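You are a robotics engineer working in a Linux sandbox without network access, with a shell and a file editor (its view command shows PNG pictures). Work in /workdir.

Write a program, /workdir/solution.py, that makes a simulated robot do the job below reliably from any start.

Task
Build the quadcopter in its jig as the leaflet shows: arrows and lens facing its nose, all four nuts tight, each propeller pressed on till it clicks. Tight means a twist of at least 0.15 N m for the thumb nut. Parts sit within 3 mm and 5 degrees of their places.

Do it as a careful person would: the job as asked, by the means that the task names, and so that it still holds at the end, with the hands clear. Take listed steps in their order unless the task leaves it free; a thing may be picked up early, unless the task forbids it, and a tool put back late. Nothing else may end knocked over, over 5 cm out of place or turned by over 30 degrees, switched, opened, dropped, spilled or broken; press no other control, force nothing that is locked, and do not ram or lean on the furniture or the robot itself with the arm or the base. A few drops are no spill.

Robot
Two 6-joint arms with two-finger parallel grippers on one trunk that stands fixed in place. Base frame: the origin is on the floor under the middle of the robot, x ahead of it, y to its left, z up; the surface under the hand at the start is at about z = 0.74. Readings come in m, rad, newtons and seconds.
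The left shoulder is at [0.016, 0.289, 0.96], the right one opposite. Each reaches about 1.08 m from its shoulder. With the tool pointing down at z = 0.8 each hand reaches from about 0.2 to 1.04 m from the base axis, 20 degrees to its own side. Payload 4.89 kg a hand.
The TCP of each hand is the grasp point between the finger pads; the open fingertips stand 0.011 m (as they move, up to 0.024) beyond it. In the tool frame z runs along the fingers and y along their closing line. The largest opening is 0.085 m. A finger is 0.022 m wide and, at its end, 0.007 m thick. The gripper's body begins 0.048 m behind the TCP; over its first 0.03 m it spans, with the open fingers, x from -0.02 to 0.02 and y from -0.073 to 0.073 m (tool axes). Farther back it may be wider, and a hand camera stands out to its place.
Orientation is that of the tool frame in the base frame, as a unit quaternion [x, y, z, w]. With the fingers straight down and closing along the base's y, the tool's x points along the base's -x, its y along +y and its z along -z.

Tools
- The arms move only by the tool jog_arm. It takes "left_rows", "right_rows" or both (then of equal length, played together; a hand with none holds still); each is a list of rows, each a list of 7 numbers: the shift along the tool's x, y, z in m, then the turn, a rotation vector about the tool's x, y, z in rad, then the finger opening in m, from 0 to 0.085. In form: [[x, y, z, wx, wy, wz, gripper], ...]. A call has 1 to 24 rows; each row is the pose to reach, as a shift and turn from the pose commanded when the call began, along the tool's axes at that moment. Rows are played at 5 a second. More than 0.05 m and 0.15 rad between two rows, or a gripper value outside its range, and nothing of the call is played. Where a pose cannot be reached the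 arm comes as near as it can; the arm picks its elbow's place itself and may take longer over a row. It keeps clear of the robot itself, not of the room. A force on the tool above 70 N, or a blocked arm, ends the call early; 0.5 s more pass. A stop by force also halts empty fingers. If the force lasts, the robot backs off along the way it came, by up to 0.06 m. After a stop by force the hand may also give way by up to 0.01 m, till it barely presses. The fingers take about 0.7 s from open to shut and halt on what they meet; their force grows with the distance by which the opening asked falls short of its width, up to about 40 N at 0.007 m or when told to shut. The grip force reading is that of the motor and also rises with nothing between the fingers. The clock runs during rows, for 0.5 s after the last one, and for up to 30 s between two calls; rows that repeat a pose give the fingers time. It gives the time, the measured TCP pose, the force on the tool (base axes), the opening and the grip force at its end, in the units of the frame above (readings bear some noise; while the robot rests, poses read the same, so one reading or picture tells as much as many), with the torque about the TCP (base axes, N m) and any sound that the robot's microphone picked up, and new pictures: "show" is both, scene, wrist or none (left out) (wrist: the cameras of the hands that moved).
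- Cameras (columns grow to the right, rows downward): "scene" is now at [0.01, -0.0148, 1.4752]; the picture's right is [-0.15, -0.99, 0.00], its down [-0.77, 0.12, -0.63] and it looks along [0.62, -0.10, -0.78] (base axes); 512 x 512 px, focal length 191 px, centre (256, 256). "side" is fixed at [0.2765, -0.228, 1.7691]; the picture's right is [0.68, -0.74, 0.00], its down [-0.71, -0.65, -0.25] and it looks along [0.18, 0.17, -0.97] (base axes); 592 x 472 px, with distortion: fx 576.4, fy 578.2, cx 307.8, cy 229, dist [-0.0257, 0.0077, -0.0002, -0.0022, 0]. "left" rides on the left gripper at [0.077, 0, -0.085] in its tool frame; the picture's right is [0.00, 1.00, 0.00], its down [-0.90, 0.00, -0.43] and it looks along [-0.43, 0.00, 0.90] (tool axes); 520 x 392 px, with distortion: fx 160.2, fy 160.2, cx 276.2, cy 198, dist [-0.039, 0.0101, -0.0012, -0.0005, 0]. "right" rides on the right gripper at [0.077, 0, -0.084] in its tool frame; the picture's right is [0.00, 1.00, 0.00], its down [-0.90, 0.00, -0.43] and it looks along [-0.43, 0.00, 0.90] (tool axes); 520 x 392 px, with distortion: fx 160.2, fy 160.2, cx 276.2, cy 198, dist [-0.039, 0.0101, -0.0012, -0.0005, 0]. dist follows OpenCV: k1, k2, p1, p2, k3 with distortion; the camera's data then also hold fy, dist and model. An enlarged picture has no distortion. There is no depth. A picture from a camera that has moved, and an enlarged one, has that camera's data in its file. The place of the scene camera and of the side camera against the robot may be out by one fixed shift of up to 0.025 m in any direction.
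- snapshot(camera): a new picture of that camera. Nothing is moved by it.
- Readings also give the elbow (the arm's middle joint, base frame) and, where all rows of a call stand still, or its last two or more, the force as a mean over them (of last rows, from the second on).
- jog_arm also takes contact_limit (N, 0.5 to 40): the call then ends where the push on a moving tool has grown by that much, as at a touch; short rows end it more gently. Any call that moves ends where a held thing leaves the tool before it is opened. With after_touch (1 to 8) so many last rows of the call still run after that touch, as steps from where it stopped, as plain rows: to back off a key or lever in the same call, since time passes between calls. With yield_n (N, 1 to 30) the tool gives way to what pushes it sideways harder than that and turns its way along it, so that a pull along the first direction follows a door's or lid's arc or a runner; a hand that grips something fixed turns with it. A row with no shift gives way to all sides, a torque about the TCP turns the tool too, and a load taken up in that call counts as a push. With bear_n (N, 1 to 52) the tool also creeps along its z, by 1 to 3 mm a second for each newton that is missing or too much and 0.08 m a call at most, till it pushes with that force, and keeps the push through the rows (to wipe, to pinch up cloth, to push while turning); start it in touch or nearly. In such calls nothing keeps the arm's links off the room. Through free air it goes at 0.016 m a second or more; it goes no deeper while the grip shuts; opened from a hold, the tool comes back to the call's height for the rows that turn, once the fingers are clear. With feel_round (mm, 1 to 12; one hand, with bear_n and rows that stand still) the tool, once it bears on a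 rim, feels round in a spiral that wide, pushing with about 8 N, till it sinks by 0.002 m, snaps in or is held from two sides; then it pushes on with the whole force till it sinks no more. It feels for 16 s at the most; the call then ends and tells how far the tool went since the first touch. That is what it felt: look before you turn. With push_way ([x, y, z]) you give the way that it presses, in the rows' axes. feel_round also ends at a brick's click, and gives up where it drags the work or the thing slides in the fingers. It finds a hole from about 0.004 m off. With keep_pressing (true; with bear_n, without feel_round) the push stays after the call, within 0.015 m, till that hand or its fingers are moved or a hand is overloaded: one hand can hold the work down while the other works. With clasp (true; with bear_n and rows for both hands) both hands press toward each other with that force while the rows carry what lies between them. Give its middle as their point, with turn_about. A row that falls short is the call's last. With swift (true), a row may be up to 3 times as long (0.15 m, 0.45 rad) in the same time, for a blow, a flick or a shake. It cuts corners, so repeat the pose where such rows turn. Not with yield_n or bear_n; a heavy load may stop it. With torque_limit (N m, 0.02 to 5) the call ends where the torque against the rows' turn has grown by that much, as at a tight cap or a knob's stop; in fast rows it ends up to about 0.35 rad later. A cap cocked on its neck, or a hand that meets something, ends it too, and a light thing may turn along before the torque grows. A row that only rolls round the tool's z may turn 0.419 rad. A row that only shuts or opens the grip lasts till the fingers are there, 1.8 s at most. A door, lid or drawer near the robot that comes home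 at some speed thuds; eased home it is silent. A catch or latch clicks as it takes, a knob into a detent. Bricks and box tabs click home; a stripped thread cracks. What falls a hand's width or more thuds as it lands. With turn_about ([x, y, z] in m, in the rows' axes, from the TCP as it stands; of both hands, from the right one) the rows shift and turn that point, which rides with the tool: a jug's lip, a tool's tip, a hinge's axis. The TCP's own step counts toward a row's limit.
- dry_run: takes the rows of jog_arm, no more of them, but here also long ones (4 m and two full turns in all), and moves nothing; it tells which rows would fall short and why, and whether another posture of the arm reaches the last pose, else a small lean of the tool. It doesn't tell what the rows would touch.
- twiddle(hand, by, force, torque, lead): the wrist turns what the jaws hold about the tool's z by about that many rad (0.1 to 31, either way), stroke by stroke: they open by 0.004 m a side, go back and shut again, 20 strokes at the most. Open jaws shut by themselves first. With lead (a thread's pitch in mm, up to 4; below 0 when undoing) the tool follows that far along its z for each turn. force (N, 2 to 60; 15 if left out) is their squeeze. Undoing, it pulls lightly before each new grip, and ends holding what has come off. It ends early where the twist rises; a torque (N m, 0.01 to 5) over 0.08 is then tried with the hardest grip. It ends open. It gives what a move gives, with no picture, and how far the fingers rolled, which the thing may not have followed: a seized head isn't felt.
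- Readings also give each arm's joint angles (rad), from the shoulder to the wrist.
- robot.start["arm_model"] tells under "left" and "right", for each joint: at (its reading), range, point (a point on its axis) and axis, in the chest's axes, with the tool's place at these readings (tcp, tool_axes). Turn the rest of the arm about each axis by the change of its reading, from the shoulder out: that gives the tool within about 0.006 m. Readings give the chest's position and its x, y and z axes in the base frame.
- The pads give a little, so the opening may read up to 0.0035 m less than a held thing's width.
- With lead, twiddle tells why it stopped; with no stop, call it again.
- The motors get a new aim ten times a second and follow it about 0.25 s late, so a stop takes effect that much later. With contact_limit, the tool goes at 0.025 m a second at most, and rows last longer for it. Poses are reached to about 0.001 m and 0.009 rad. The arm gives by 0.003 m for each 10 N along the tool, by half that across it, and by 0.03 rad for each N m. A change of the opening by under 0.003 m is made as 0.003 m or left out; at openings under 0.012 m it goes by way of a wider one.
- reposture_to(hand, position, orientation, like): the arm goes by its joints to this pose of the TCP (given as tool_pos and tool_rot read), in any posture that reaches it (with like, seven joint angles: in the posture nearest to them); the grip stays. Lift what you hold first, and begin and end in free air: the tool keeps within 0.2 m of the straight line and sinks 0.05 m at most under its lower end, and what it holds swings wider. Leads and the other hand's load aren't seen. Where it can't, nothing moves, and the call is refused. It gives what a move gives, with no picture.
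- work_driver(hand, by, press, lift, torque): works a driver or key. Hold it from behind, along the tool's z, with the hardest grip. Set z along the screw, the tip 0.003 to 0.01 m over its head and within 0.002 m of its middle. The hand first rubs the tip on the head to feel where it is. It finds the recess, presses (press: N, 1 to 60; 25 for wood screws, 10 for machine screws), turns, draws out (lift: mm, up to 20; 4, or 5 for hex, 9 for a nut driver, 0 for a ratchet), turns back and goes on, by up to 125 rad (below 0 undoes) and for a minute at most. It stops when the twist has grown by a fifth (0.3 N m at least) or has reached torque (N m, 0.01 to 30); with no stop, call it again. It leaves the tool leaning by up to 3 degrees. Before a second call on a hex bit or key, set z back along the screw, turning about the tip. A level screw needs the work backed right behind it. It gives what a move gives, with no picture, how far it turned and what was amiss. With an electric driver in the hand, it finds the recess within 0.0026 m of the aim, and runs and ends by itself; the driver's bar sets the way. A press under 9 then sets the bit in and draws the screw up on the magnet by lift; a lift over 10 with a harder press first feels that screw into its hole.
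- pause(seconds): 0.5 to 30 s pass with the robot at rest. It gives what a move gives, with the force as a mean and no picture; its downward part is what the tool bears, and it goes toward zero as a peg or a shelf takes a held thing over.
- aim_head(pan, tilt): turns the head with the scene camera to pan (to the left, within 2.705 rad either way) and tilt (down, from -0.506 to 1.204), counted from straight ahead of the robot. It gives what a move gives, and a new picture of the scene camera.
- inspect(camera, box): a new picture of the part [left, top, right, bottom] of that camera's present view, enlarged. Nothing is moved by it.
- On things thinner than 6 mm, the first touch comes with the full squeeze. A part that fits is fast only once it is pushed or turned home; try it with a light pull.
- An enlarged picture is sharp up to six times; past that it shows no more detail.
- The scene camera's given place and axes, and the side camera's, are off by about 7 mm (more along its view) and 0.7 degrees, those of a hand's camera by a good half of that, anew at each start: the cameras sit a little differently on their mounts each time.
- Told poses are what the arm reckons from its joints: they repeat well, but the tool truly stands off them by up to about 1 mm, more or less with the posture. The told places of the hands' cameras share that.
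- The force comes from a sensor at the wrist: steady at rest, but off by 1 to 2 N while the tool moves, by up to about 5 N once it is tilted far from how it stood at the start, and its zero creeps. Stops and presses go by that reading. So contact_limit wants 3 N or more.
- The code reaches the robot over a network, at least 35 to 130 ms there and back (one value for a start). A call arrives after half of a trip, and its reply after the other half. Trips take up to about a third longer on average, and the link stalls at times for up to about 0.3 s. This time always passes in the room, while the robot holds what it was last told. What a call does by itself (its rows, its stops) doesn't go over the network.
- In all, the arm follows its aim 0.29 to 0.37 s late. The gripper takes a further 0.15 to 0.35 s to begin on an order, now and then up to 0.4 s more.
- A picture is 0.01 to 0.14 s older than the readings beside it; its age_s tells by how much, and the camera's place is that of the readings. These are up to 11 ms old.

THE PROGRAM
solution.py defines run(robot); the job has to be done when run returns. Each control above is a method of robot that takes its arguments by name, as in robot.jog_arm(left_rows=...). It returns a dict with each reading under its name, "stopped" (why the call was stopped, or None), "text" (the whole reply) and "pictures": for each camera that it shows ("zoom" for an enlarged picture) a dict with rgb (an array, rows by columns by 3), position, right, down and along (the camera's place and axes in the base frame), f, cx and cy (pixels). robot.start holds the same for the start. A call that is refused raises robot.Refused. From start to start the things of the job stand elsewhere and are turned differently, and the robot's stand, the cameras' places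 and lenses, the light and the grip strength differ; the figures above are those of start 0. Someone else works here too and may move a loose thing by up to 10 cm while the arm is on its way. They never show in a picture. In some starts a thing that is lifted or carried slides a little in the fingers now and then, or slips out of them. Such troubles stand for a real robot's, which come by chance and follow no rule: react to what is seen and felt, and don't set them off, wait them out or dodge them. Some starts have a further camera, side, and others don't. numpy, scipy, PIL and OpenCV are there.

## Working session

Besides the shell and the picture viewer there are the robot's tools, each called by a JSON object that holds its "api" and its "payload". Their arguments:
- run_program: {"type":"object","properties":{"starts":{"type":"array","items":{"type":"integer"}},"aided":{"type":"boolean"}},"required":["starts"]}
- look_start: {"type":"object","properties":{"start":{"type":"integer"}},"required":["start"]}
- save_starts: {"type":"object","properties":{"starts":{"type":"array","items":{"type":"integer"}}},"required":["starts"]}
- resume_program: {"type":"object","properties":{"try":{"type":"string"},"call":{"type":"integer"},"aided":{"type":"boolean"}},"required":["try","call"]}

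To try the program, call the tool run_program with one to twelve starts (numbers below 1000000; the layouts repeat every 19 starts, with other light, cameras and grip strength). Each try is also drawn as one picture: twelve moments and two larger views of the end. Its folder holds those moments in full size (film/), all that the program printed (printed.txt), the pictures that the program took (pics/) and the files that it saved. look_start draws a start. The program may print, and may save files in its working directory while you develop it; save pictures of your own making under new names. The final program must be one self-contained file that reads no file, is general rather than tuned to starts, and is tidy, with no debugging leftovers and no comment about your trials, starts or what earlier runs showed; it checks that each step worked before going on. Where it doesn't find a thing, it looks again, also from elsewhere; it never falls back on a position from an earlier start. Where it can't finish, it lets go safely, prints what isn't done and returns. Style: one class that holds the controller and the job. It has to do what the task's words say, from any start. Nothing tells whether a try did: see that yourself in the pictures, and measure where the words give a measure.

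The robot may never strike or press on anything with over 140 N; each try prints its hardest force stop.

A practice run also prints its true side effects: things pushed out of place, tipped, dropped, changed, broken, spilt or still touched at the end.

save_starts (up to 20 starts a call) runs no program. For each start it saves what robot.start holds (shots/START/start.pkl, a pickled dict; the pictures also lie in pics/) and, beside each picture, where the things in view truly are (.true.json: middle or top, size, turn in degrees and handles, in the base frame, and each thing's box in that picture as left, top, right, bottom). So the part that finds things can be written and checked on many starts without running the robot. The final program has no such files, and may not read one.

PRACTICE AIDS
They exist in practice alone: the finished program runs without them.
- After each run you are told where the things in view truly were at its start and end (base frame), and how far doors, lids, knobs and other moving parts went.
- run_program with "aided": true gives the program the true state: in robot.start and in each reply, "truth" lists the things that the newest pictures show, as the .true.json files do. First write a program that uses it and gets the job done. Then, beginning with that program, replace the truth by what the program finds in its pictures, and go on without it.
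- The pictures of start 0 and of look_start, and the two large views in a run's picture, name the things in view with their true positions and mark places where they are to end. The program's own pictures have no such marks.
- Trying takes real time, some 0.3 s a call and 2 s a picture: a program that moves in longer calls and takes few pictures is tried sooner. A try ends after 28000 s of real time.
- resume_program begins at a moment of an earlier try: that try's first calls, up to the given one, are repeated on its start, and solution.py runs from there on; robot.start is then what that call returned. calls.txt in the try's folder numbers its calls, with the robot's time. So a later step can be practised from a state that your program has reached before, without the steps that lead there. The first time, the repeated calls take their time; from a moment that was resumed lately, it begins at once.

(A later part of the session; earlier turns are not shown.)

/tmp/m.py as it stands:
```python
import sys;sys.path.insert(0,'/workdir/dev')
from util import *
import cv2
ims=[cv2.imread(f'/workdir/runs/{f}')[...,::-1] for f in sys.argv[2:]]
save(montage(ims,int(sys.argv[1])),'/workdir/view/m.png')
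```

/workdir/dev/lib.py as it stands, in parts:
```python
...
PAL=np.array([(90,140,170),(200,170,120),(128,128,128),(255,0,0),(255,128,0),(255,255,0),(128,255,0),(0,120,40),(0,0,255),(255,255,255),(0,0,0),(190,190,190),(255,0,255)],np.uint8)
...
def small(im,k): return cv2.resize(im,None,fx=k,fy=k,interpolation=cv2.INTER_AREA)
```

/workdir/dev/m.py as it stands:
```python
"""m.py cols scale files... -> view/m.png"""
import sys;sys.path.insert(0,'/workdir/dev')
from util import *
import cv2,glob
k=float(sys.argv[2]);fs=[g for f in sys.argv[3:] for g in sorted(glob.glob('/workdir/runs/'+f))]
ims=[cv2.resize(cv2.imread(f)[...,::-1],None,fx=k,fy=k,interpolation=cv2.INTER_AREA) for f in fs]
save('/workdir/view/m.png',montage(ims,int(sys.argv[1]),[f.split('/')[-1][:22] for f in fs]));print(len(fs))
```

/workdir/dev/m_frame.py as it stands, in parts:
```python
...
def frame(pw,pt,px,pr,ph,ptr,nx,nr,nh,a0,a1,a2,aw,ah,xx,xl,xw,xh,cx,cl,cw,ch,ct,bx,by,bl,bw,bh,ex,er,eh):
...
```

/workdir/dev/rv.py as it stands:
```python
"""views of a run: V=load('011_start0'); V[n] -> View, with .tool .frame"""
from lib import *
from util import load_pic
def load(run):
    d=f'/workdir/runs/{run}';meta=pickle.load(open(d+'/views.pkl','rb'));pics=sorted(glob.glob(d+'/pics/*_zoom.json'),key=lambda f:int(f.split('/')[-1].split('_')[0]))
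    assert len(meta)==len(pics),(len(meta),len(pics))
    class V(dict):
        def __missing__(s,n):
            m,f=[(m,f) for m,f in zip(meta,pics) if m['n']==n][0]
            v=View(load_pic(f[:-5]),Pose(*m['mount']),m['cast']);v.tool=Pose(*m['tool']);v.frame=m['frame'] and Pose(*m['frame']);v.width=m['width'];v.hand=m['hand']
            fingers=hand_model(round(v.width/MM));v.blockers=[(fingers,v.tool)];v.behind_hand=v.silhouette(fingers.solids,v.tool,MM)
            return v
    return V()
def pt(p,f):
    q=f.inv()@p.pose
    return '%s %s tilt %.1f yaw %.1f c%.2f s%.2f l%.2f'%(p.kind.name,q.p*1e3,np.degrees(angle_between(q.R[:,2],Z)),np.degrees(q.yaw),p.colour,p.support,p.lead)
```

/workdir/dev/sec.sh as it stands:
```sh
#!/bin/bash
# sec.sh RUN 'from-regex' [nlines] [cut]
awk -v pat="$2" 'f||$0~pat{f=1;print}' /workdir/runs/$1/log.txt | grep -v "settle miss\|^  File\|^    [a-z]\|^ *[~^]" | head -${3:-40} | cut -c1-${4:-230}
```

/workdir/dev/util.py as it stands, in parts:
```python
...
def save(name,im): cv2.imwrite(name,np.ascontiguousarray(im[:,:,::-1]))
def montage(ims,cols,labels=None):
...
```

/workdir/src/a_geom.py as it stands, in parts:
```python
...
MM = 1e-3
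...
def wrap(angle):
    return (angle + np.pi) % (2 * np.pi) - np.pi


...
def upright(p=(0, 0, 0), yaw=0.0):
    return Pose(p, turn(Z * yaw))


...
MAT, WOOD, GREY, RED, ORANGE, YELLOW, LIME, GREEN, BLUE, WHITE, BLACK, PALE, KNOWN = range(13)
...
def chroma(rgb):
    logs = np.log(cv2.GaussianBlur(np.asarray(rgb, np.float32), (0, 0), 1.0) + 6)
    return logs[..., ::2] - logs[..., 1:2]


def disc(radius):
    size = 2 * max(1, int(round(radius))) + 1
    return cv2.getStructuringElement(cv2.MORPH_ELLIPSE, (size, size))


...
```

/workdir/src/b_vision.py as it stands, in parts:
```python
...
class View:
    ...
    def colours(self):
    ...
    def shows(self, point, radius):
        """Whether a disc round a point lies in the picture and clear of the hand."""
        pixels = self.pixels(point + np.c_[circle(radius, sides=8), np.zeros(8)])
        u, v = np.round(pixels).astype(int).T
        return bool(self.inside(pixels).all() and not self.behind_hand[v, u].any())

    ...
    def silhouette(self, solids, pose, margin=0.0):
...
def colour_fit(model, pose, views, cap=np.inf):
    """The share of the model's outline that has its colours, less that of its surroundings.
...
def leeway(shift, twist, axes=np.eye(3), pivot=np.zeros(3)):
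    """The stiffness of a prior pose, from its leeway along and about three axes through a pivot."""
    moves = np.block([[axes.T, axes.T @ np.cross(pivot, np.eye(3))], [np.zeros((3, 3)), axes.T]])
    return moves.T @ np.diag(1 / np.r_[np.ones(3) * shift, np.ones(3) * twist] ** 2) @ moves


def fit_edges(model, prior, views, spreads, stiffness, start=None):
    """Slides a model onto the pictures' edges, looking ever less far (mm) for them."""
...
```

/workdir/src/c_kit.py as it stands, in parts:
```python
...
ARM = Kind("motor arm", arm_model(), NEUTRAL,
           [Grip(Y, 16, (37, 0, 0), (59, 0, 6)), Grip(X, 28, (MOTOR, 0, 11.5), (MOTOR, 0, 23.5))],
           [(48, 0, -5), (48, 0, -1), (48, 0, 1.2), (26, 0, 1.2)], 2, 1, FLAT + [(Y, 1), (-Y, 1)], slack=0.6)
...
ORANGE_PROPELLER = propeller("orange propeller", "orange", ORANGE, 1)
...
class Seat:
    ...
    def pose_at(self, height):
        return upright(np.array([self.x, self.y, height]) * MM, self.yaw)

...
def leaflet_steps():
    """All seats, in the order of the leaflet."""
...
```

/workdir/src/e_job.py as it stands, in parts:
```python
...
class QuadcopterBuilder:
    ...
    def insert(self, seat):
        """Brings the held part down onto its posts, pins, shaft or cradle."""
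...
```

{"api": "run_program", "payload": {"starts": [58,60,61,56,45,46,49,50]}}

```text
start 58: the program ran to its end; ended at 1838 s after 858 calls; force stops 0; side effects: none; picture: runs/012_start58/film.png
truly, at the start (base frame, m): motor arm middle [0.352, 0.231, 0.778], turned -90.0 degrees; spacer sleeve middle [0.292, 0.239, 0.752], turned 44.0 degrees; motor arm middle [0.404, 0.231, 0.778], turned -90.0 degrees; spacer sleeve middle [0.59, 0.144, 0.766], turned -21.0 degrees; motor arm middle [0.456, 0.231, 0.778], turned -90.0 degrees; spacer sleeve middle [0.553, -0.012, 0.766], turned -45.0 degrees; motor arm middle [0.508, 0.231, 0.778], turned -90.0 degrees; spacer sleeve middle [0.605, -0.141, 0.766], turned -69.0 degrees; speed controller middle [0.531, -0.395, 0.754], turned -138.0 degrees; flight controller middle [0.607, -0.074, 0.762], turned -77.0 degrees; flight camera middle [0.672, 0.056, 0.753], turned -58.0 degrees; top plate middle [0.555, -0.3, 0.767], turned -90.0 degrees; thumb nut middle [0.29, -0.279, 0.75], turned -89.0 degrees; push-on propeller middle [0.342, -0.276, 0.77], turned -90.0 degrees; thumb nut middle [0.379, 0.031, 0.761], turned 135.0 degrees; push-on propeller middle [0.382, -0.276, 0.77], turned -90.0 degrees
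truly, at the end (base frame, m): motor arm middle [0.399, 0.042, 0.784], turned 135.0 degrees; spacer sleeve middle [0.433, -0.047, 0.786], turned 54.0 degrees; motor arm middle [0.398, -0.081, 0.784], turned -136.0 degrees; spacer sleeve middle [0.488, -0.047, 0.786], turned -34.0 degrees; motor arm middle [0.522, -0.082, 0.784], turned -45.0 degrees; spacer sleeve middle [0.433, 0.008, 0.786], turned -81.0 degrees; motor arm middle [0.523, 0.042, 0.784], turned 44.0 degrees; spacer sleeve middle [0.487, 0.008, 0.786], turned -67.0 degrees; speed controller middle [0.46, -0.019, 0.774], turned -90.0 degrees; flight controller middle [0.46, -0.02, 0.784], turned -90.0 degrees; flight camera middle [0.521, -0.019, 0.78], turned -90.0 degrees; top plate middle [0.461, -0.019, 0.804], turned -90.0 degrees; thumb nut middle [0.487, -0.047, 0.808], turned -141.0 degrees; push-on propeller middle [0.369, 0.072, 0.802], turned -45.0 degrees; thumb nut middle [0.433, -0.046, 0.808], turned 66.0 degrees; push-on propeller middle [0.368, -0.11, 0.802], turned -135.0 degrees
Setback: the sleeve was not gripped squarely
Setback: the sleeve is no longer where it was
Setback: the front right propeller has turned in the fingers
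Setback: the orange propeller is no longer where it was
The quadcopter is built.

start 60: the program ran to its end; ended at 1773 s after 786 calls; force stops 0; side effects: none; picture: runs/012_start60/film.png
truly, at the start (base frame, m): motor arm middle [0.402, 0.181, 0.778], turned -90.0 degrees; spacer sleeve middle [0.563, 0.287, 0.752], turned -28.0 degrees; motor arm middle [0.454, 0.181, 0.778], turned -90.0 degrees; spacer sleeve middle [0.683, 0.201, 0.746], turned -97.0 degrees; motor arm middle [0.506, 0.181, 0.778], turned -90.0 degrees; spacer sleeve middle [0.6, -0.109, 0.766], turned -83.0 degrees; motor arm middle [0.558, 0.181, 0.778], turned -90.0 degrees; spacer sleeve middle [0.674, -0.173, 0.752], turned 62.0 degrees; speed controller middle [0.582, -0.27, 0.761], turned -92.0 degrees; flight controller middle [0.697, -0.356, 0.748], turned -119.0 degrees; flight camera middle [0.604, 0.059, 0.767], turned -153.0 degrees; top plate middle [0.605, -0.35, 0.767], turned -90.0 degrees; thumb nut middle [0.437, -0.181, 0.761], turned 73.0 degrees; push-on propeller middle [0.392, -0.326, 0.77], turned -90.0 degrees; thumb nut middle [0.372, -0.176, 0.761], turned -38.0 degrees; push-on propeller middle [0.432, -0.326, 0.77], turned -90.0 degrees
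truly, at the end (base frame, m): motor arm middle [0.448, -0.009, 0.784], turned 136.0 degrees; spacer sleeve middle [0.538, -0.097, 0.786], turned -68.0 degrees; motor arm middle [0.45, -0.132, 0.784], turned -134.0 degrees; spacer sleeve middle [0.537, -0.043, 0.786], turned 59.0 degrees; motor arm middle [0.573, -0.132, 0.784], turned -45.0 degrees; spacer sleeve middle [0.483, -0.097, 0.786], turned -82.0 degrees; motor arm middle [0.571, -0.007, 0.784], turned 47.0 degrees; spacer sleeve middle [0.484, -0.042, 0.786], turned 28.0 degrees; speed controller middle [0.51, -0.069, 0.774], turned -90.0 degrees; flight controller middle [0.51, -0.07, 0.784], turned -90.0 degrees; flight camera middle [0.571, -0.07, 0.78], turned -90.0 degrees; top plate middle [0.511, -0.07, 0.804], turned -90.0 degrees; thumb nut middle [0.538, -0.097, 0.808], turned 42.0 degrees; push-on propeller middle [0.418, 0.021, 0.802], turned -45.0 degrees; thumb nut middle [0.483, -0.043, 0.808], turned -78.0 degrees; push-on propeller middle [0.42, -0.163, 0.802], turned -136.0 degrees
Setback: the orange propeller is no longer where it was
Setback: the orange propeller is no longer where it was
Setback: the orange propeller is no longer where it was
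Setback: the orange propeller is no longer where it was
Setback: the orange propeller is no longer where it was
The quadcopter is built.

start 61: the program ran to its end; ended at 1691 s after 760 calls; force stops 0; side effects: none; picture: runs/012_start61/film.png
truly, at the start (base frame, m): motor arm middle [0.352, 0.131, 0.778], turned -90.0 degrees; spacer sleeve middle [0.602, 0.248, 0.752], turned -26.0 degrees; motor arm middle [0.404, 0.131, 0.778], turned -90.0 degrees; spacer sleeve middle [0.611, -0.021, 0.766], turned 175.0 degrees; motor arm middle [0.456, 0.131, 0.778], turned -90.0 degrees; spacer sleeve middle [0.573, 0.003, 0.766], turned -142.0 degrees; motor arm middle [0.508, 0.131, 0.778], turned -90.0 degrees; spacer sleeve middle [0.63, -0.258, 0.752], turned 17.0 degrees; speed controller middle [0.5, -0.255, 0.761], turned 97.0 degrees; flight controller middle [0.613, -0.185, 0.762], turned 130.0 degrees; flight camera middle [0.665, 0.155, 0.753], turned -23.0 degrees; top plate middle [0.555, -0.4, 0.767], turned -90.0 degrees; thumb nut middle [0.379, -0.165, 0.761], turned 36.0 degrees; push-on propeller middle [0.342, -0.376, 0.77], turned -90.0 degrees; thumb nut middle [0.357, 0.002, 0.761], turned 168.0 degrees; push-on propeller middle [0.382, -0.376, 0.77], turned -90.0 degrees
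truly, at the end (base frame, m): motor arm middle [0.399, -0.058, 0.784], turned 135.0 degrees; spacer sleeve middle [0.433, -0.147, 0.786], turned -56.0 degrees; motor arm middle [0.398, -0.181, 0.784], turned -136.0 degrees; spacer sleeve middle [0.487, -0.147, 0.786], turned 174.0 degrees; motor arm middle [0.522, -0.182, 0.784], turned -46.0 degrees; spacer sleeve middle [0.487, -0.094, 0.786], turned -158.0 degrees; motor arm middle [0.522, -0.059, 0.784], turned 45.0 degrees; spacer sleeve middle [0.433, -0.092, 0.786], turned -7.0 degrees; speed controller middle [0.46, -0.12, 0.774], turned -90.0 degrees; flight controller middle [0.46, -0.119, 0.784], turned -91.0 degrees; flight camera middle [0.52, -0.121, 0.78], turned -91.0 degrees; top plate middle [0.46, -0.12, 0.804], turned -90.0 degrees; thumb nut middle [0.487, -0.147, 0.808], turned 5.0 degrees; push-on propeller middle [0.369, -0.028, 0.802], turned -45.0 degrees; thumb nut middle [0.433, -0.147, 0.808], turned 119.0 degrees; push-on propeller middle [0.367, -0.21, 0.802], turned 46.0 degrees
The quadcopter is built.

start 56: the program ran to its end; ended at 1406 s after 910 calls; force stops 0; side effects: none; picture: runs/012_start56/film.png
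truly, at the start (base frame, m): motor arm middle [0.352, 0.231, 0.778], turned -90.0 degrees; spacer sleeve middle [0.557, 0.338, 0.752], turned -32.0 degrees; motor arm middle [0.404, 0.231, 0.778], turned -90.0 degrees; spacer sleeve middle [0.63, 0.092, 0.752], turned -130.0 degrees; motor arm middle [0.456, 0.231, 0.778], turned -90.0 degrees; spacer sleeve middle [0.575, 0.055, 0.766], turned 136.0 degrees; motor arm middle [0.508, 0.231, 0.778], turned -90.0 degrees; spacer sleeve middle [0.623, 0.054, 0.752], turned -16.0 degrees; speed controller middle [0.331, -0.033, 0.761], turned -29.0 degrees; flight controller middle [0.562, 0.111, 0.762], turned -74.0 degrees; flight camera middle [0.637, -0.027, 0.752], turned -135.0 degrees; top plate middle [0.555, -0.3, 0.767], turned -90.0 degrees; thumb nut middle [0.293, -0.289, 0.747], turned 121.0 degrees; push-on propeller middle [0.342, -0.276, 0.77], turned -90.0 degrees; thumb nut middle [0.386, -0.129, 0.761], turned -143.0 degrees; push-on propeller middle [0.382, -0.276, 0.77], turned -90.0 degrees
truly, at the end (base frame, m): motor arm middle [0.398, -0.081, 0.784], turned -135.0 degrees; spacer sleeve middle [0.557, 0.338, 0.752], turned -32.0 degrees; motor arm middle [0.522, 0.042, 0.784], turned 45.0 degrees; spacer sleeve middle [0.63, 0.092, 0.752], turned -130.0 degrees; motor arm middle [0.521, -0.082, 0.784], turned -45.0 degrees; spacer sleeve middle [0.568, 0.011, 0.766], turned 156.0 degrees; motor arm middle [0.398, 0.043, 0.784], turned 134.0 degrees; spacer sleeve middle [0.623, 0.054, 0.752], turned -16.0 degrees; speed controller middle [0.46, -0.021, 0.774], turned -90.0 degrees; flight controller middle [0.46, -0.02, 0.784], turned -90.0 degrees; flight camera middle [0.637, -0.027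, 0.752], turned -135.0 degrees; top plate middle [0.555, -0.3, 0.767], turned -90.0 degrees; thumb nut middle [0.293, -0.289, 0.747], turned 121.0 degrees; push-on propeller middle [0.342, -0.276, 0.77], turned -90.0 degrees; thumb nut middle [0.411, -0.154, 0.761], turned -141.0 degrees; push-on propeller middle [0.382, -0.276, 0.77], turned -90.0 degrees
Stopped: too many tries
Not done: camera, front left sleeve, front right sleeve, rear right sleeve, rear left sleeve, top plate, front left nut, front right nut, rear right nut, rear left nut, front left propeller, front right propeller, rear right propeller, rear left propeller

start 45: the program ran to its end; ended at 1736 s after 806 calls; force stops 0; side effects: none; picture: runs/012_start45/film.png
truly, at the start (base frame, m): motor arm middle [0.352, 0.281, 0.778], turned -90.0 degrees; spacer sleeve middle [0.439, 0.361, 0.766], turned 6.0 degrees; motor arm middle [0.404, 0.281, 0.778], turned -90.0 degrees; spacer sleeve middle [0.605, 0.264, 0.766], turned 76.0 degrees; motor arm middle [0.456, 0.281, 0.778], turned -90.0 degrees; spacer sleeve middle [0.541, 0.144, 0.766], turned 149.0 degrees; motor arm middle [0.508, 0.281, 0.778], turned -90.0 degrees; spacer sleeve middle [0.602, 0.202, 0.766], turned -12.0 degrees; speed controller middle [0.403, -0.069, 0.761], turned 144.0 degrees; flight controller middle [0.644, -0.266, 0.748], turned -56.0 degrees; flight camera middle [0.64, -0.003, 0.752], turned -63.0 degrees; top plate middle [0.555, -0.25, 0.767], turned -90.0 degrees; thumb nut middle [0.381, 0.06, 0.761], turned 131.0 degrees; push-on propeller middle [0.342, -0.226, 0.77], turned -90.0 degrees; thumb nut middle [0.456, 0.196, 0.761], turned -74.0 degrees; push-on propeller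 middle [0.382, -0.226, 0.77], turned -90.0 degrees
truly, at the end (base frame, m): motor arm middle [0.398, 0.093, 0.784], turned 135.0 degrees; spacer sleeve middle [0.433, 0.058, 0.786], turned -8.0 degrees; motor arm middle [0.399, -0.032, 0.784], turned -134.0 degrees; spacer sleeve middle [0.433, 0.003, 0.786], turned 96.0 degrees; motor arm middle [0.522, 0.093, 0.784], turned 46.0 degrees; spacer sleeve middle [0.487, 0.058, 0.786], turned 175.0 degrees; motor arm middle [0.523, -0.03, 0.784], turned -44.0 degrees; spacer sleeve middle [0.487, 0.004, 0.786], turned -11.0 degrees; speed controller middle [0.46, 0.031, 0.774], turned -90.0 degrees; flight controller middle [0.46, 0.031, 0.784], turned -90.0 degrees; flight camera middle [0.521, 0.031, 0.78], turned -90.0 degrees; top plate middle [0.461, 0.031, 0.804], turned -90.0 degrees; thumb nut middle [0.487, 0.004, 0.808], turned 62.0 degrees; push-on propeller middle [0.368, 0.123, 0.802], turned -44.0 degrees; thumb nut middle [0.433, 0.058, 0.808], turned -108.0 degrees; push-on propeller middle [0.37, -0.063, 0.802], turned -136.0 degrees
Setback: the speed controller slipped out of the fingers
Setback: the camera is no longer where it was
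Setback: the camera slipped out of the fingers
Setback: the top plate is no longer where it was
The quadcopter is built.

start 46: the program ran to its end; ended at 1672 s after 747 calls; force stops 0; side effects: none; picture: runs/012_start46/film.png
truly, at the start (base frame, m): motor arm middle [0.452, 0.231, 0.778], turned -90.0 degrees; spacer sleeve middle [0.731, 0.325, 0.752], turned 13.0 degrees; motor arm middle [0.504, 0.231, 0.778], turned -90.0 degrees; spacer sleeve middle [0.722, -0.088, 0.752], turned 41.0 degrees; motor arm middle [0.556, 0.231, 0.778], turned -90.0 degrees; spacer sleeve middle [0.645, -0.095, 0.766], turned 134.0 degrees; motor arm middle [0.608, 0.231, 0.778], turned -90.0 degrees; spacer sleeve middle [0.742, 0.239, 0.752], turned -67.0 degrees; speed controller middle [0.545, -0.119, 0.761], turned 125.0 degrees; flight controller middle [0.756, -0.294, 0.748], turned -41.0 degrees; flight camera middle [0.673, 0.116, 0.767], turned 111.0 degrees; top plate middle [0.655, -0.3, 0.767], turned -90.0 degrees; thumb nut middle [0.621, 0.057, 0.761], turned -174.0 degrees; push-on propeller middle [0.442, -0.276, 0.77], turned -90.0 degrees; thumb nut middle [0.368, 0.106, 0.747], turned -7.0 degrees; push-on propeller middle [0.482, -0.276, 0.77], turned -90.0 degrees
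truly, at the end (base frame, m): motor arm middle [0.499, 0.042, 0.784], turned 135.0 degrees; spacer sleeve middle [0.588, -0.047, 0.786], turned -18.0 degrees; motor arm middle [0.499, -0.082, 0.784], turned -134.0 degrees; spacer sleeve middle [0.533, 0.008, 0.786], turned 9.0 degrees; motor arm middle [0.623, 0.042, 0.784], turned 45.0 degrees; spacer sleeve middle [0.533, -0.047, 0.786], turned -177.0 degrees; motor arm middle [0.622, -0.082, 0.784], turned -46.0 degrees; spacer sleeve middle [0.587, 0.007, 0.786], turned -22.0 degrees; speed controller middle [0.56, -0.02, 0.774], turned -90.0 degrees; flight controller middle [0.56, -0.02, 0.784], turned -90.0 degrees; flight camera middle [0.621, -0.02, 0.78], turned -90.0 degrees; top plate middle [0.56, -0.019, 0.804], turned -90.0 degrees; thumb nut middle [0.588, 0.007, 0.808], turned -50.0 degrees; push-on propeller middle [0.469, 0.072, 0.802], turned -45.0 degrees; thumb nut middle [0.534, 0.008, 0.808], turned -169.0 degrees; push-on propeller middle [0.469, -0.112, 0.802], turned -136.0 degrees
Setback: the sleeve is no longer where it was
The quadcopter is built.

start 49: the program ran to its end; ended at 1735 s after 744 calls; force stops 0; side effects: none; picture: runs/012_start49/film.png
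truly, at the start (base frame, m): motor arm middle [0.402, 0.281, 0.778], turned -90.0 degrees; spacer sleeve middle [0.357, 0.24, 0.766], turned 64.0 degrees; motor arm middle [0.454, 0.281, 0.778], turned -90.0 degrees; spacer sleeve middle [0.644, 0.148, 0.766], turned -144.0 degrees; motor arm middle [0.506, 0.281, 0.778], turned -90.0 degrees; spacer sleeve middle [0.641, 0.328, 0.766], turned -16.0 degrees; motor arm middle [0.558, 0.281, 0.778], turned -90.0 degrees; spacer sleeve middle [0.682, 0.072, 0.752], turned -97.0 degrees; speed controller middle [0.459, 0.152, 0.761], turned -165.0 degrees; flight controller middle [0.653, -0.115, 0.762], turned 116.0 degrees; flight camera middle [0.702, -0.034, 0.752], turned -86.0 degrees; top plate middle [0.605, -0.25, 0.767], turned -90.0 degrees; thumb nut middle [0.54, -0.117, 0.761], turned 4.0 degrees; push-on propeller middle [0.392, -0.226, 0.77], turned -90.0 degrees; thumb nut middle [0.333, -0.198, 0.747], turned -94.0 degrees; push-on propeller middle [0.432, -0.226, 0.77], turned -90.0 degrees
truly, at the end (base frame, m): motor arm middle [0.447, 0.092, 0.784], turned 137.0 degrees; spacer sleeve middle [0.483, 0.003, 0.786], turned 79.0 degrees; motor arm middle [0.448, -0.031, 0.784], turned -135.0 degrees; spacer sleeve middle [0.536, 0.057, 0.786], turned -130.0 degrees; motor arm middle [0.573, -0.031, 0.784], turned -43.0 degrees; spacer sleeve middle [0.483, 0.058, 0.786], turned -30.0 degrees; motor arm middle [0.572, 0.093, 0.784], turned 45.0 degrees; spacer sleeve middle [0.536, 0.003, 0.786], turned -96.0 degrees; speed controller middle [0.51, 0.03, 0.774], turned -90.0 degrees; flight controller middle [0.51, 0.03, 0.784], turned -90.0 degrees; flight camera middle [0.57, 0.031, 0.78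], turned -90.0 degrees; top plate middle [0.51, 0.031, 0.804], turned -90.0 degrees; thumb nut middle [0.537, 0.057, 0.808], turned -27.0 degrees; push-on propeller middle [0.416, 0.121, 0.802], turned -47.0 degrees; thumb nut middle [0.483, 0.003, 0.808], turned -127.0 degrees; push-on propeller middle [0.418, -0.061, 0.802], turned -135.0 degrees
The quadcopter is built.

start 50: the program ran to its end; ended at 1536 s after 1476 calls; force stops 0; side effects: none; picture: runs/012_start50/film.png
truly, at the start (base frame, m): motor arm middle [0.302, 0.131, 0.778], turned -90.0 degrees; spacer sleeve middle [0.578, 0.183, 0.746], turned -91.0 degrees; motor arm middle [0.354, 0.131, 0.778], turned -90.0 degrees; spacer sleeve middle [0.549, -0.023, 0.766], turned 36.0 degrees; motor arm middle [0.406, 0.131, 0.778], turned -90.0 degrees; spacer sleeve middle [0.577, -0.056, 0.752], turned 25.0 degrees; motor arm middle [0.458, 0.131, 0.778], turned -90.0 degrees; spacer sleeve middle [0.501, 0.042, 0.766], turned -48.0 degrees; speed controller middle [0.441, -0.247, 0.761], turned -96.0 degrees; flight controller middle [0.577, -0.301, 0.756], turned -66.0 degrees; flight camera middle [0.529, -0.185, 0.767], turned -1.0 degrees; top plate middle [0.505, -0.4, 0.767], turned -90.0 degrees; thumb nut middle [0.283, 0.03, 0.761], turned 134.0 degrees; push-on propeller middle [0.292, -0.376, 0.77], turned -90.0 degrees; thumb nut middle [0.245, -0.311, 0.749], turned -127.0 degrees; push-on propeller middle [0.332, -0.376, 0.77], turned -90.0 degrees
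truly, at the end (base frame, m): motor arm middle [0.349, -0.058, 0.784], turned 135.0 degrees; spacer sleeve middle [0.383, -0.093, 0.786], turned -70.0 degrees; motor arm middle [0.348, -0.182, 0.784], turned -133.0 degrees; spacer sleeve middle [0.437, -0.093, 0.786], turned 38.0 degrees; motor arm middle [0.471, -0.182, 0.784], turned -45.0 degrees; spacer sleeve middle [0.437, -0.148, 0.786], turned -23.0 degrees; motor arm middle [0.472, -0.059, 0.784], turned 45.0 degrees; spacer sleeve middle [0.382, -0.147, 0.786], turned 11.0 degrees; speed controller middle [0.41, -0.12, 0.774], turned -91.0 degrees; flight controller middle [0.409, -0.12, 0.784], turned -91.0 degrees; flight camera middle [0.47, -0.12, 0.78], turned -91.0 degrees; top plate middle [0.41, -0.121, 0.804], turned -91.0 degrees; thumb nut middle [0.437, -0.093, 0.808], turned 69.0 degrees; push-on propeller middle [0.292, -0.376, 0.77], turned -90.0 degrees; thumb nut middle [0.245, -0.31, 0.749], turned -127.0 degrees; push-on propeller middle [0.332, -0.376, 0.77], turned -90.0 degrees
Setback: the camera has turned in the fingers
Setback: the sleeve is no longer where it was
Setback: the motor arm is no longer where it was
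Setback: there is no place to look from
Setback: there is no place to look from
Setback: there is no place to look from
Setback: there is no place to look from
Setback: there is no place to look from
Setback: there is no place to look from
Setback: there is no place to look from
Setback: there is no place to look from
Setback: there is no place to look from
Setback: there is no place to look from
Setback: there is no place to look from
Setback: there is no place to look from
Setback: there is no place to look from
Setback: there is no place to look from
Setback: there is no place to look from
Setback: there is no place to look from
Setback: there is no place to look from
Setback: there is no place to look from
Setback: there is no place to look from
Setback: there is no place to look from
Setback: there is no place to look from
Stopped: there is no place to look from
Not done: rear right nut, rear left nut, front left propeller, front right propeller, rear right propeller, rear left propeller
```

```bash
cd /workdir; dev/sec.sh 012_start56 '== camera' 22 200 | cut -c8-; echo; grep -n "SETBACK" runs/012_start50/log.txt | head -4 | cut -c1-150;  grep -A6 "== rear right nut" runs/012_start50/log.txt | head -8 | cut -c8-420
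```

```text
c327  == camera
c327    chose left camera [168.0 3.0 -20.6] tilt 48.7 yaw -44.7 c0.94 s0.30 l0.11
c330    reloc 1 camera [168.1 2.2 -21.0] tilt 48.6 yaw -44.8 c1.02 s0.46 l0.13
c331    plan None
c334    reloc 2 camera [168.0 2.2 -21.2] tilt 48.6 yaw -44.8 c1.18 s0.52 l0.62
c334    plan None
c334    plan None
c337    reloc 1 sleeve [106.2 34.8 -13.7] tilt 0.1 yaw 0.1 c1.01 s0.45 l1.74
c339    plan cost 5.4 MAT w13 open 22 tilt 5 head -0.52 tip [-0.7  0.4  3. ] -> [108.3 30.3 -13.8] tilt 0.1 yaw 0.1 tilt 5 head -0.52
c341    reloc 2 sleeve [106.0 34.4 -14.4] tilt 0.1 yaw 0.1 c0.95 s0.54 l1.64
c342    plan cost 5.4 MAT w13 open 22 tilt 5 head -0.52 tip [-0.7  0.4  3. ] -> [108.3 30.3 -13.8] tilt 0.1 yaw 0.1 tilt 5 head -0.52
c350    gripped d [-0.4  0.2 -0. ] [ 0.  -0.1  0.1] own c1.03 s0.67 F[-0.2  0.   0.3] w12.9 g24
c354     # jog_arm {'contact_limit': 4} stopped in row 10 (left hand): touch tip z -11.3 F[-0.1  0.5  1.4] w12.9 g24
c356    set down sleeve [108.6 30.5 -14.8] tilt 0.2 yaw -0.2 c0.95 s0.54 l1.64
c356  == camera
c356    chose left camera [168.0 2.2 -21.2] tilt 48.6 yaw -44.8 c1.18 s0.52 l0.62
c359    reloc 1 camera [168.0 2.0 -21.5] tilt 48.6 yaw -44.7 c1.01 s0.46 l0.07
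c360    plan None
c363    reloc 2 camera [168.0 2.1 -20.9] tilt 48.6 yaw -44.6 c1.17 s0.53 l0.57
c363    plan None
c363    plan None
c366    reloc 1 sleeve [108.2 30.6 -13.6] tilt 0.1 yaw 0.1 c1.01 s0.44 l1.72

150: 435.3 c298  !! SETBACK in insert : the camera has turned in the fingers
199: 570.0 c398  !! SETBACK in relocate : the sleeve is no longer where it was
253: 706.2 c497  !! SETBACK in relocate : the motor arm is no longer where it was
317: 945.7 c590  !! SETBACK in stand_to_see : there is no place to look from
c621  == rear right nut
c621    chose right thumb nut [-167.6 -102.4 -27.3] tilt 0.1 yaw -0.3 c0.69 s0.70 l0.13
c625    reloc 1 thumb nut [-167.4 -102.5 -27.6] tilt 0.1 yaw -0.2 c0.67 s0.81 l0.27
c627     # dry_run {} right hand would fall short: row 6 (row 6: the arm would meet the robot's body; short by 0.021 m and 0.0 rad; another posture of the arm reaches the last pose) tip z 74.9 F[0.  0.4 0. ] w60.4 g0
c628     # dry_run {} right hand would fall short: row 7 (row 7: the arm would meet the robot's body; short by 0.021 m and 0.0 rad; another posture of the arm reaches the last pose) tip z 74.9 F[0.  0.4 0. ] w60.4 g0
c629     # dry_run {} right hand would fall short: row 6 (row 6: the arm would meet the robot's body; short by 0.021 m and 0.0 rad; another posture of the arm reaches the last pose) tip z 74.9 F[0.  0.4 0. ] w60.4 g0
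c630     # dry_run {} right hand would fall short: row 7 (row 7: the arm would meet the robot's body; short by 0.021 m and 0.0 rad; another posture of the arm reaches the last pose) tip z 74.9 F[0.  0.4 0. ] w60.4 g0
```

```bash
cd /workdir && grep -h "dry_run\|reloc" runs/012_start50/log.txt | sed 's/tip z.*//' | grep -n "" | sed -n '1,400p' | grep -B1 -A0 "dry_run" | head -0; grep -h dry_run runs/012_start*/log.txt | sed 's/.*(row [0-9]*: //; s/short by.*rad//; s/tip z.*//' | sort | uniq -c | sort -rn | head; for s in 58 60 61 56 45 46 49 50; do echo -n "$s: $(grep -c dry_run runs/012_start$s/log.txt)  "; done; echo; grep -B14 "no place to look" runs/012_start50/log.txt | head -16 | grep -v dry_run | cut -c8-200; grep -m1 calibrated runs/012_start50/log.txt | cut -c8-; ls runs/012_start56 | grep -i "map\|s033[04]"; python dev/m.py 3 0.8 012_start56/s0330* 012_start56/s0334* 012_start50/s0298*
```

```text
    333 the arm would meet the robot's body; ; another posture of the arm reaches the last pose) 
    239 the arm would meet the robot's body;  about the base axes) 
      2 joint 3 at its end (1 is at the shoulder); ; no clear posture reaches the last pose from here) 
58: 7  60: 1  61: 3  56: 0  45: 0  46: 0  49: 0  50: 563  
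c577    reloc 1 thumb nut [-172.1 -186.0 -22.1] tilt 48.5 yaw 10.8 c0.89 s0.55 l0.09
c578    plan None
c590  !! SETBACK in stand_to_see : there is no place to look from

c19   calibrated right mount [ 1.   1.6 -3.1] frame [ 410.2 -120.6  767.4] [-0.  -0.   0.2]
map0083.png
s0330_loc_camera.jpg
s0334_loc_camera.jpg
4
```

View /workdir/view/m.png

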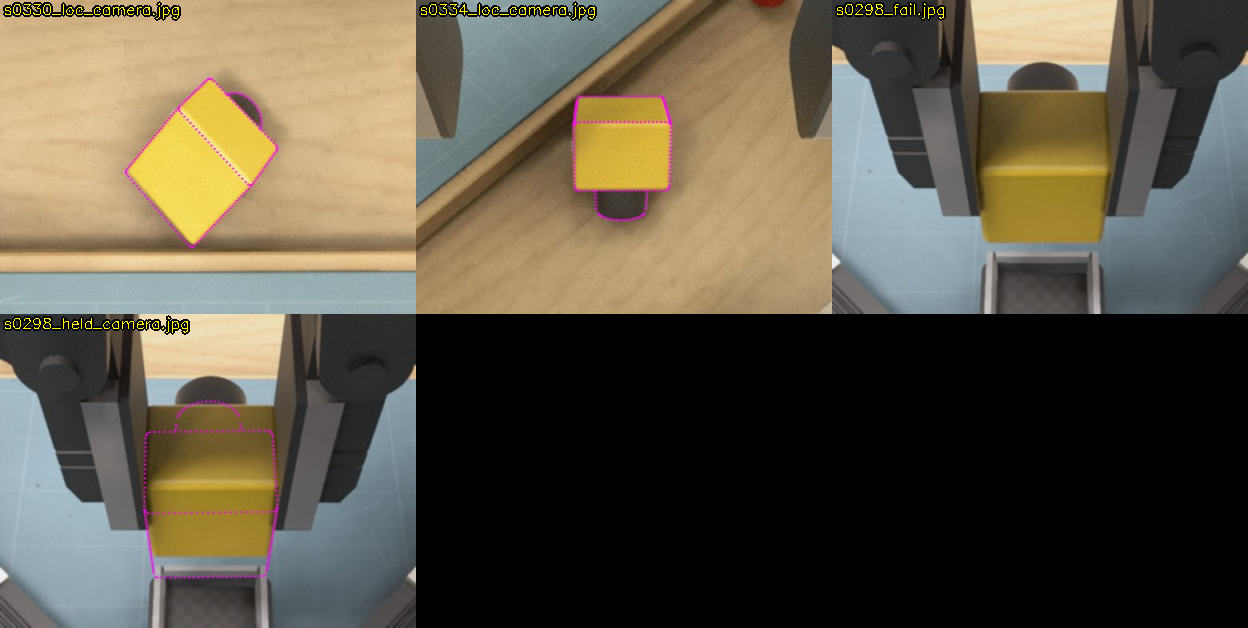

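```bash
cd /workdir && dev/sec.sh 012_start50 '== camera' 24 170 | cut -c8- | grep -v "plan\|reloc 1\|reloc 2"; cat > dev/inh.py <<'P'
import re,sys,glob,numpy as np
np.set_printoptions(precision=1,suppress=True)
for f in sorted(glob.glob(f'/workdir/runs/{sys.argv[1]}_start*/log.txt')):
    L=open(f).read().split('\n');seat=''
    for i,l in enumerate(L):
        if '== ' in l: seat=l.split('== ')[1]
        m=re.search(r'c(\d+) +(inhand|gripped) d \[(.*?)\] \[(.*?)\] own c(\S+) s(\S+)',l)
        if m:
            d=np.array(m[3].split(),float);r=np.array(m[4].split(),float)
            if np.abs(d).max()>1.3 or np.abs(r).max()>2.5 or float(m[5])<.55:
                nxt=[re.sub(r' F\[.*','',x.split('lowered to ')[1]) for x in L[i+1:i+9] if 'lowered to' in x][:2]
                print(f.split('/')[-2][9:],m[1],seat[-18:],m[2],d,r,m[5],m[6],*nxt)
P
python dev/inh.py 012
```

```text
c272  == camera
c272    chose right camera [90.9 -188.9 -14.3] tilt 0.3 yaw 135.2 c1.29 s0.47 l0.17
c286    reloc 3 camera [90.7 -189.1 -13.9] tilt 0.1 yaw 135.2 c1.32 s0.51 l0.20
c295    gripped d [0.1 0.6 0. ] [ 0.1 -0.6 -0.3] own c1.01 s0.49 F[0.  0.2 0.3] w23.9 g37
c298    inhand d [-0.2 -0.7  6.7] [ 0.  -0.1 -0.8] own c0.25 s0.48 
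c298  !! SETBACK in insert : the camera has turned in the fingers
c298  RECOVER; last located camera [90.7 -189.1 -13.9] tilt 0.1 yaw 135.2 c1.32 s0.51 l0.20
c305    set down camera [50.9 -157.9 -17.3] tilt 0.4 yaw 0.3 c1.32 s0.51 l0.20
c309    identify [141.4 100.   -5.5] sleeve [144.9 101.7 -27.3] tilt 0.1 yaw -0.2 c0.95 s0.43 l0.37
c309  == camera
c309    chose right camera [50.9 -157.9 -17.3] tilt 0.4 yaw 0.3 c1.32 s0.51 l0.20
c320    reloc 3 camera [51.5 -158.0 -14.0] tilt 0.1 yaw -0.9 c1.19 s0.52 l0.23
c328    gripped d [ 0.  -0.5 -0. ] [-0.1 -0.3 -0.4] own c1.15 s0.51 F[-0.2  0.3  0.3] w23.9 g37
c331    inhand d [-0.6 -0.   0.8] [-0.1 -1.3  0.1] own c1.09 s0.54 
45 218 rear left arm gripped [ 0.5 -0.3  0.1] [0.  0.1 0.1] 0.54 0.49 0.8 (rest 0.0)
45 288 flight controller inhand [ 1.1  0.3 -0.3] [ 0.   3.6 -0.2] 0.86 0.66 8.7 (rest 8.7)
45 677 ont left propeller gripped [-0.1 -0.6 -0. ] [ 0.  -0.1 -2.6] 0.93 0.37 30.7 (rest 30.6)
50 298 camera inhand [-0.2 -0.7  6.7] [ 0.  -0.1 -0.8] 0.25 0.48
58 362 front left sleeve gripped [ 0.4  0.3 -0. ] [-0.   0.5  0. ] 0.25 0.59
58 451 rear right sleeve gripped [-1.6  0.4  0. ] [ 0.  -0.2 -0.1] 0.95 0.51 4.0 (rest 6.0)
58 731 nt right propeller inhand [-0.   0.5 -1.2] [-0.  -0.1 -0.8] 0.16 0.20
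58 771 nt right propeller inhand [ 0.1  0.2 -0.6] [-0.   0.1 -4.1] 0.91 0.40 27.8 (rest 30.6)
61 578 rear left nut gripped [-0.1 -0.   1.5] [-0.1  5.1  0. ] 0.90 0.76
```

```bash
cd /workdir && python dev/m.py 4 0.62 012_start50/s0295_grip* 012_start58/s0362_grip* 012_start58/s0727_grip* 012_start58/s072[89]_grip* 012_start58/s0731_held* 012_start58/s0771_held* 012_start45/s0218_grip* 012_start45/s0288_held* 012_start45/s028[45]_grip* 012_start58/s072[456]_grip*; grep -h "slipped" -B3 runs/012_start45/log.txt | cut -c8-230; grep -h -B3 "no longer" runs/012_start60/log.txt | cut -c8-160 | head -12
```

```text
8
c240    settle miss [-0.1  0.2 -0. ]
c243    gripped d [-0.1 -0.3  0. ] [ 0.  -0.4 -0.1] own c0.86 s0.55 F[ 0.  -0.9  0.2] w22.0 g28
c245     # jog_arm {} stopped in row 9 (right hand): the held thing left the tool; the commanded pose is now the measured one tip z 87.2 F[ 0.1 -0.8 -0.3] w13.1 g0
c245  !! SETBACK in play : the speed controller slipped out of the fingers

c327    settle miss [-0.3  0.5  0.2]
c330    gripped d [-0.3  0.1 -0.2] [-0.1  0.9 -0.6] own c1.29 s0.57 F[ 0.  -0.6  0.7] w26.8 g29
c332     # jog_arm {} heard: thud|stopped in row 8 (right hand): the held thing left the tool; the commanded pose is now the measured one tip z 88.3 F[ 0.2 -0.6  0.3] w18.0 g0
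c332  !! SETBACK in play : the camera slipped out of the fingers
c646    examine OK green propeller [89.5 94.4 25.6] tilt 0.1 yaw 43.9 c0.97 s0.46 l0.35 d [0.4 0.6 0. ]
c646  == front right propeller
c646    chose right orange propeller [0.8 -254.7 -3.2] tilt 0.1 yaw -90.3 c0.85 s0.49 l0.60
c649  !! SETBACK in relocate : the orange propeller is no longer where it was

c653    identify [   2.9 -294.7   -5.5] orange propeller [1.7 -256.7 -3.0] tilt 0.1 yaw -90.4 c0.61 s0.38 l0.52
c653  == front right propeller
c653    chose right orange propeller [1.7 -256.7 -3.0] tilt 0.1 yaw -90.4 c0.61 s0.38 l0.52
c656  !! SETBACK in relocate : the orange propeller is no longer where it was

c660    identify [   3.1 -295.    -5.5] orange propeller [2.2 -256.4 -3.8] tilt 0.1 yaw -90.3 c0.70 s0.38 l0.51
c660  == front right propeller
```

View /workdir/view/m.png

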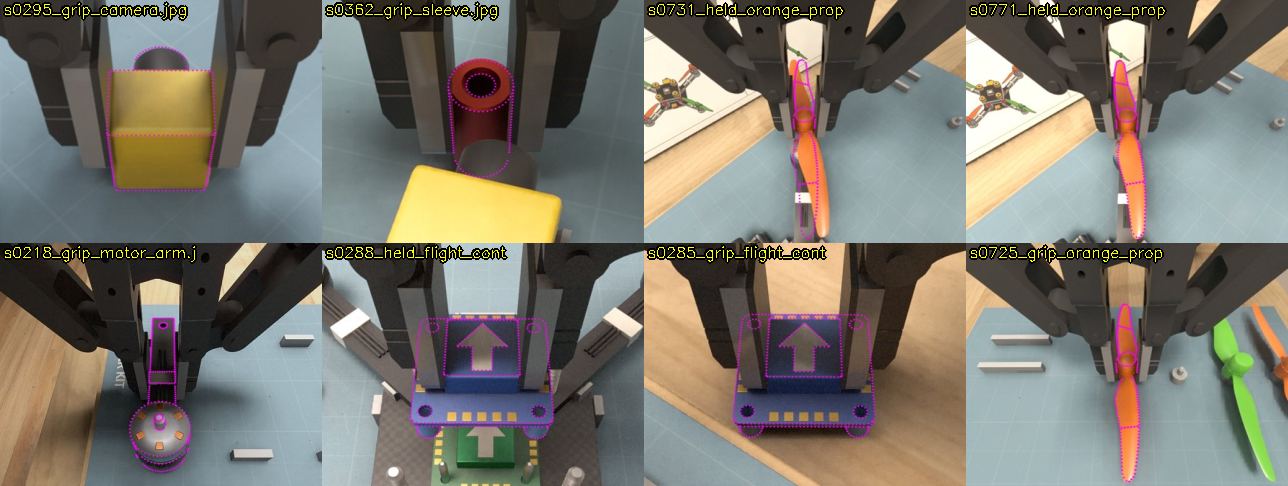

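```bash
cd /workdir && cat > dev/arms.py <<'P'
import re,sys,glob,numpy as np
for f in sorted(glob.glob(f'/workdir/runs/{sys.argv[1]}_start*/log.txt')):
    t=open(f).read();out=[]
    for nm,ang in (('front left',45),('front right',-45),('rear right',-135),('rear left',135)):
        blk=lambda k:''.join(b for b in t.split('== ') if b.startswith(nm+' '+k))
        a=re.findall(r'examine OK motor arm .*? yaw (\S+)',blk('arm'));s=re.findall(r'shaft (\S+) (\S+) moved',blk('propeller'))
        if a and s:
            x,y=map(float,s[0]);px,py=27*np.sign(x),27*np.sign(y)
            fr=lambda k:blk(k).count('feel_round')
            out.append('%5.1f>%4.1f r%.1f f%d%d%d'%(float(a[-1])-ang,np.degrees(np.arctan2(y-py,x-px))-ang,np.hypot(x-px,y-py),fr('sleeve'),fr('nut'),fr('prop')))
    print(f.split('/')[-2][9:],' | '.join(out),'| feel:',*[k[:3] for b in t.split('== ')[1:] for k in [b.split('\n')[0].split()[-1]]*b.count('feel_round')])
P
python dev/arms.py 012; cat > /tmp/t1.py <<'P'
import sys;sys.path.insert(0,'/workdir/dev')
from rv import *
V=load('012_start60');vs=[V[n] for n in (649,653)]
ims=[i for v in vs for i in ((255*(v.rgb/255.)**.8).astype(np.uint8)[::-1,::-1],PAL[v.colours][::-1,::-1])]
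save('/workdir/view/m.png',montage([small(i,.6) for i in ims],4))
v=vs[0];f=v.frame;p=f@upright(np.array([1.7,-256.5,-4.5])*MM,np.radians(-90.3));m=ORANGE_PROPELLER.model
p,s=fit_edges(m,p,[v],(2,1,.5),leeway(2*MM,.02));mask=cv2.erode(v.silhouette(m.bodies,p).astype(np.uint8),disc(2))>0
ch=(chroma(v.rgb)-v.cast)[mask];print(v.cast,s,colour_fit(m,p,[v]))
for c in np.unique(v.colours[mask]): k=v.colours[mask]==c;print(c,k.mean().round(2),np.median(ch[k],0),np.median(v.rgb[mask][k],0))
P
python /tmp/t1.py
```

```text
45   0.1> 1.2 r91.5 f000 |   0.1> 1.6 r90.9 f000 |   0.4> 1.7 r91.2 f000 |   0.3>-0.1 r92.1 f000 | feel:
46   0.2>-0.8 r91.6 f000 |  -0.3>-0.7 r92.4 f000 |  -0.3> 0.5 r91.1 f000 |  -0.4>-0.4 r91.2 f100 | feel: arm cam sle
49   0.1> 0.3 r91.6 f000 |   0.0> 1.7 r92.0 f000 |  -0.3> 0.4 r92.1 f000 |   0.0> 1.9 r91.6 f001 | feel: pro
50  | feel:
56  | feel:
58   0.0>-0.7 r91.6 f000 |   0.0>-0.7 r92.4 f000 |  -0.1>-0.6 r91.6 f000 |  -0.5> 0.1 r91.1 f000 | feel: cam
60   0.2> 2.1 r91.2 f000 |  -0.1> 0.3 r92.3 f000 |  -0.1> 1.6 r91.4 f000 |   0.1> 1.2 r91.2 f000 | feel: cam cam
61   0.0>-1.1 r91.7 f000 |  -0.1>-1.6 r91.8 f000 |  -0.3>-1.3 r91.7 f000 |   0.1>-0.4 r91.7 f000 | feel: cam
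[ 0.   -0.03] 0.3586675511484541 0.16658516072936783
1 0.51 [ 0.31 -0.37] [255. 184. 120.]
3 0.0 [ 0.73 -0.48] [196.  93.  58.]
4 0.38 [ 0.47 -0.61] [255. 156.  78.]
5 0.03 [ 0.51 -0.72] [255. 150.  68.]
9 0.07 [ 0.02 -0.08] [255. 254. 231.]
11 0.02 [ 0.07 -0.13] [255. 239. 201.]
```

View /workdir/view/m.png

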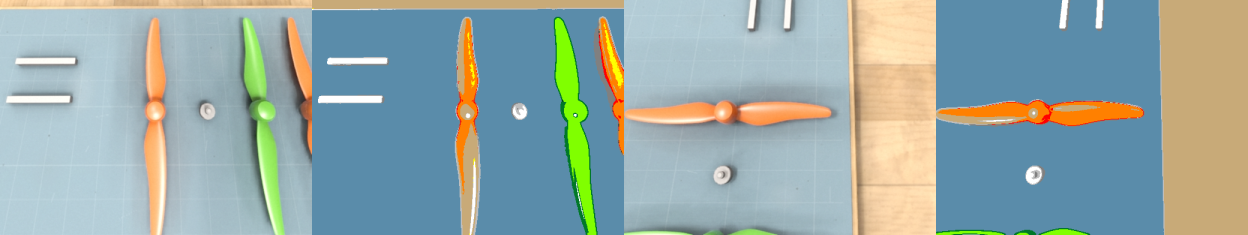

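```bash
cd /workdir && cat > dev/armtrack.py <<'P'
from rv import *
import re
run=sys.argv[1];V=load(run);meta=pickle.load(open(f'/workdir/runs/{run}/views.pkl','rb'));log=open(f'/workdir/runs/{run}/log.txt').read()
marks=[(int(a),b) for a,b in re.findall(r'c(\d+) +== (.*)',log)];done=[int(a) for a in re.findall(r'c(\d+) +examine OK motor arm',log)]
rows=[[] for _ in range(4)];arms=leaflet_steps()[:4]
for m in meta:
    if not m['frame'] or m['n']<done[0]: continue
    v=V[m['n']]
    for k,s in enumerate(arms):
        if m['n']<done[k]: continue
        p=v.frame@s.pose_at(0)
        if not v.shows(p([.07,0,.006]),.008) or not v.shows(p([.05,0,.006]),.008): continue
        q,sup=fit_edges(ARM.model,p,[v],(2,1.5,1,.6,.4),leeway([.4*MM,.4*MM,.05*MM],[.0005,.0005,.03]))
        if sup>.3: rows[k].append('%d%s:%.1f'%(m['n'],m['hand'][0],np.degrees(wrap(q.yaw-p.yaw))))
print(' '.join('%d:%s'%(a,''.join(w[0] for w in b.split()[:-1])+b.split()[-1][:3]) for a,b in marks if a>=done[3]))
for s,r in zip(arms,rows): print(s.name,' '.join(r))
P
cd dev; python armtrack.py 012_start60 & python armtrack.py 012_start50; wait; cat > /tmp/t1.py <<'P'
import sys;sys.path.insert(0,'/workdir/dev')
from rv import *
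V=load('012_start60');meta=pickle.load(open('/workdir/runs/012_start60/views.pkl','rb'))
for m in meta[:400:12]:
    v=V[m['n']];k=(v.colours==WOOD)&(v.rgb[...,0]>=250)
    if k.sum()>3000: print(m['n'],k.sum(),np.percentile((chroma(v.rgb)-v.cast)[k][:,0],[50,99]),end=' | ')
P
python /tmp/t1.py
```

```text
244:scon 269:fcon 293:cam 334:flsle 359:flsle 386:flsle 408:frsle 432:rrsle 458:rlsle 484:tpla 509:flnut 535:frnut 562:rrnut 587:rlnut 613:flpro 646:frpro 653:frpro 660:frpro 667:frpro 674:frpro 681:frpro 714:rrpro 748:rlpro
front left arm 145l:0.3 298l:0.4 363l:1.0 390l:1.2 437r:1.3 527r:1.7 646r:2.2
front right arm 171l:-0.1 239l:0.2 437r:-0.5
rear right arm 197l:-0.0 513r:0.3 539r:0.3 591r:1.3
rear left arm 244l:-0.0
213:scon 242:fcon 272:cam 309:cam 337:flsle 363:frsle 388:rrsle 408:rrsle 436:rlsle 461:rlsle 486:tpla 500:tpla 525:flnut 554:frnut 594:frnut 621:rrnut 662:rrnut 703:rrnut 744:rrnut 785:rrnut 833:rrnut 874:rrnut 922:rrnut 963:rrnut 1004:rrnut 1052:rrnut 1093:rrnut 1134:rrnut 1182:rrnut 1229:rrnut 1270:rrnut 1310:rrnut 1350:rrnut 1391:rrnut 1438:rrnut
front left arm 134l:0.3 465l:0.2 544r:0.9
front right arm 160l:0.3 218r:0.1
rear right arm 185l:0.3
rear left arm 213l:0.2
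667 6268 [0.18 0.37] | 701 14202 [0.15 0.37] | 
```

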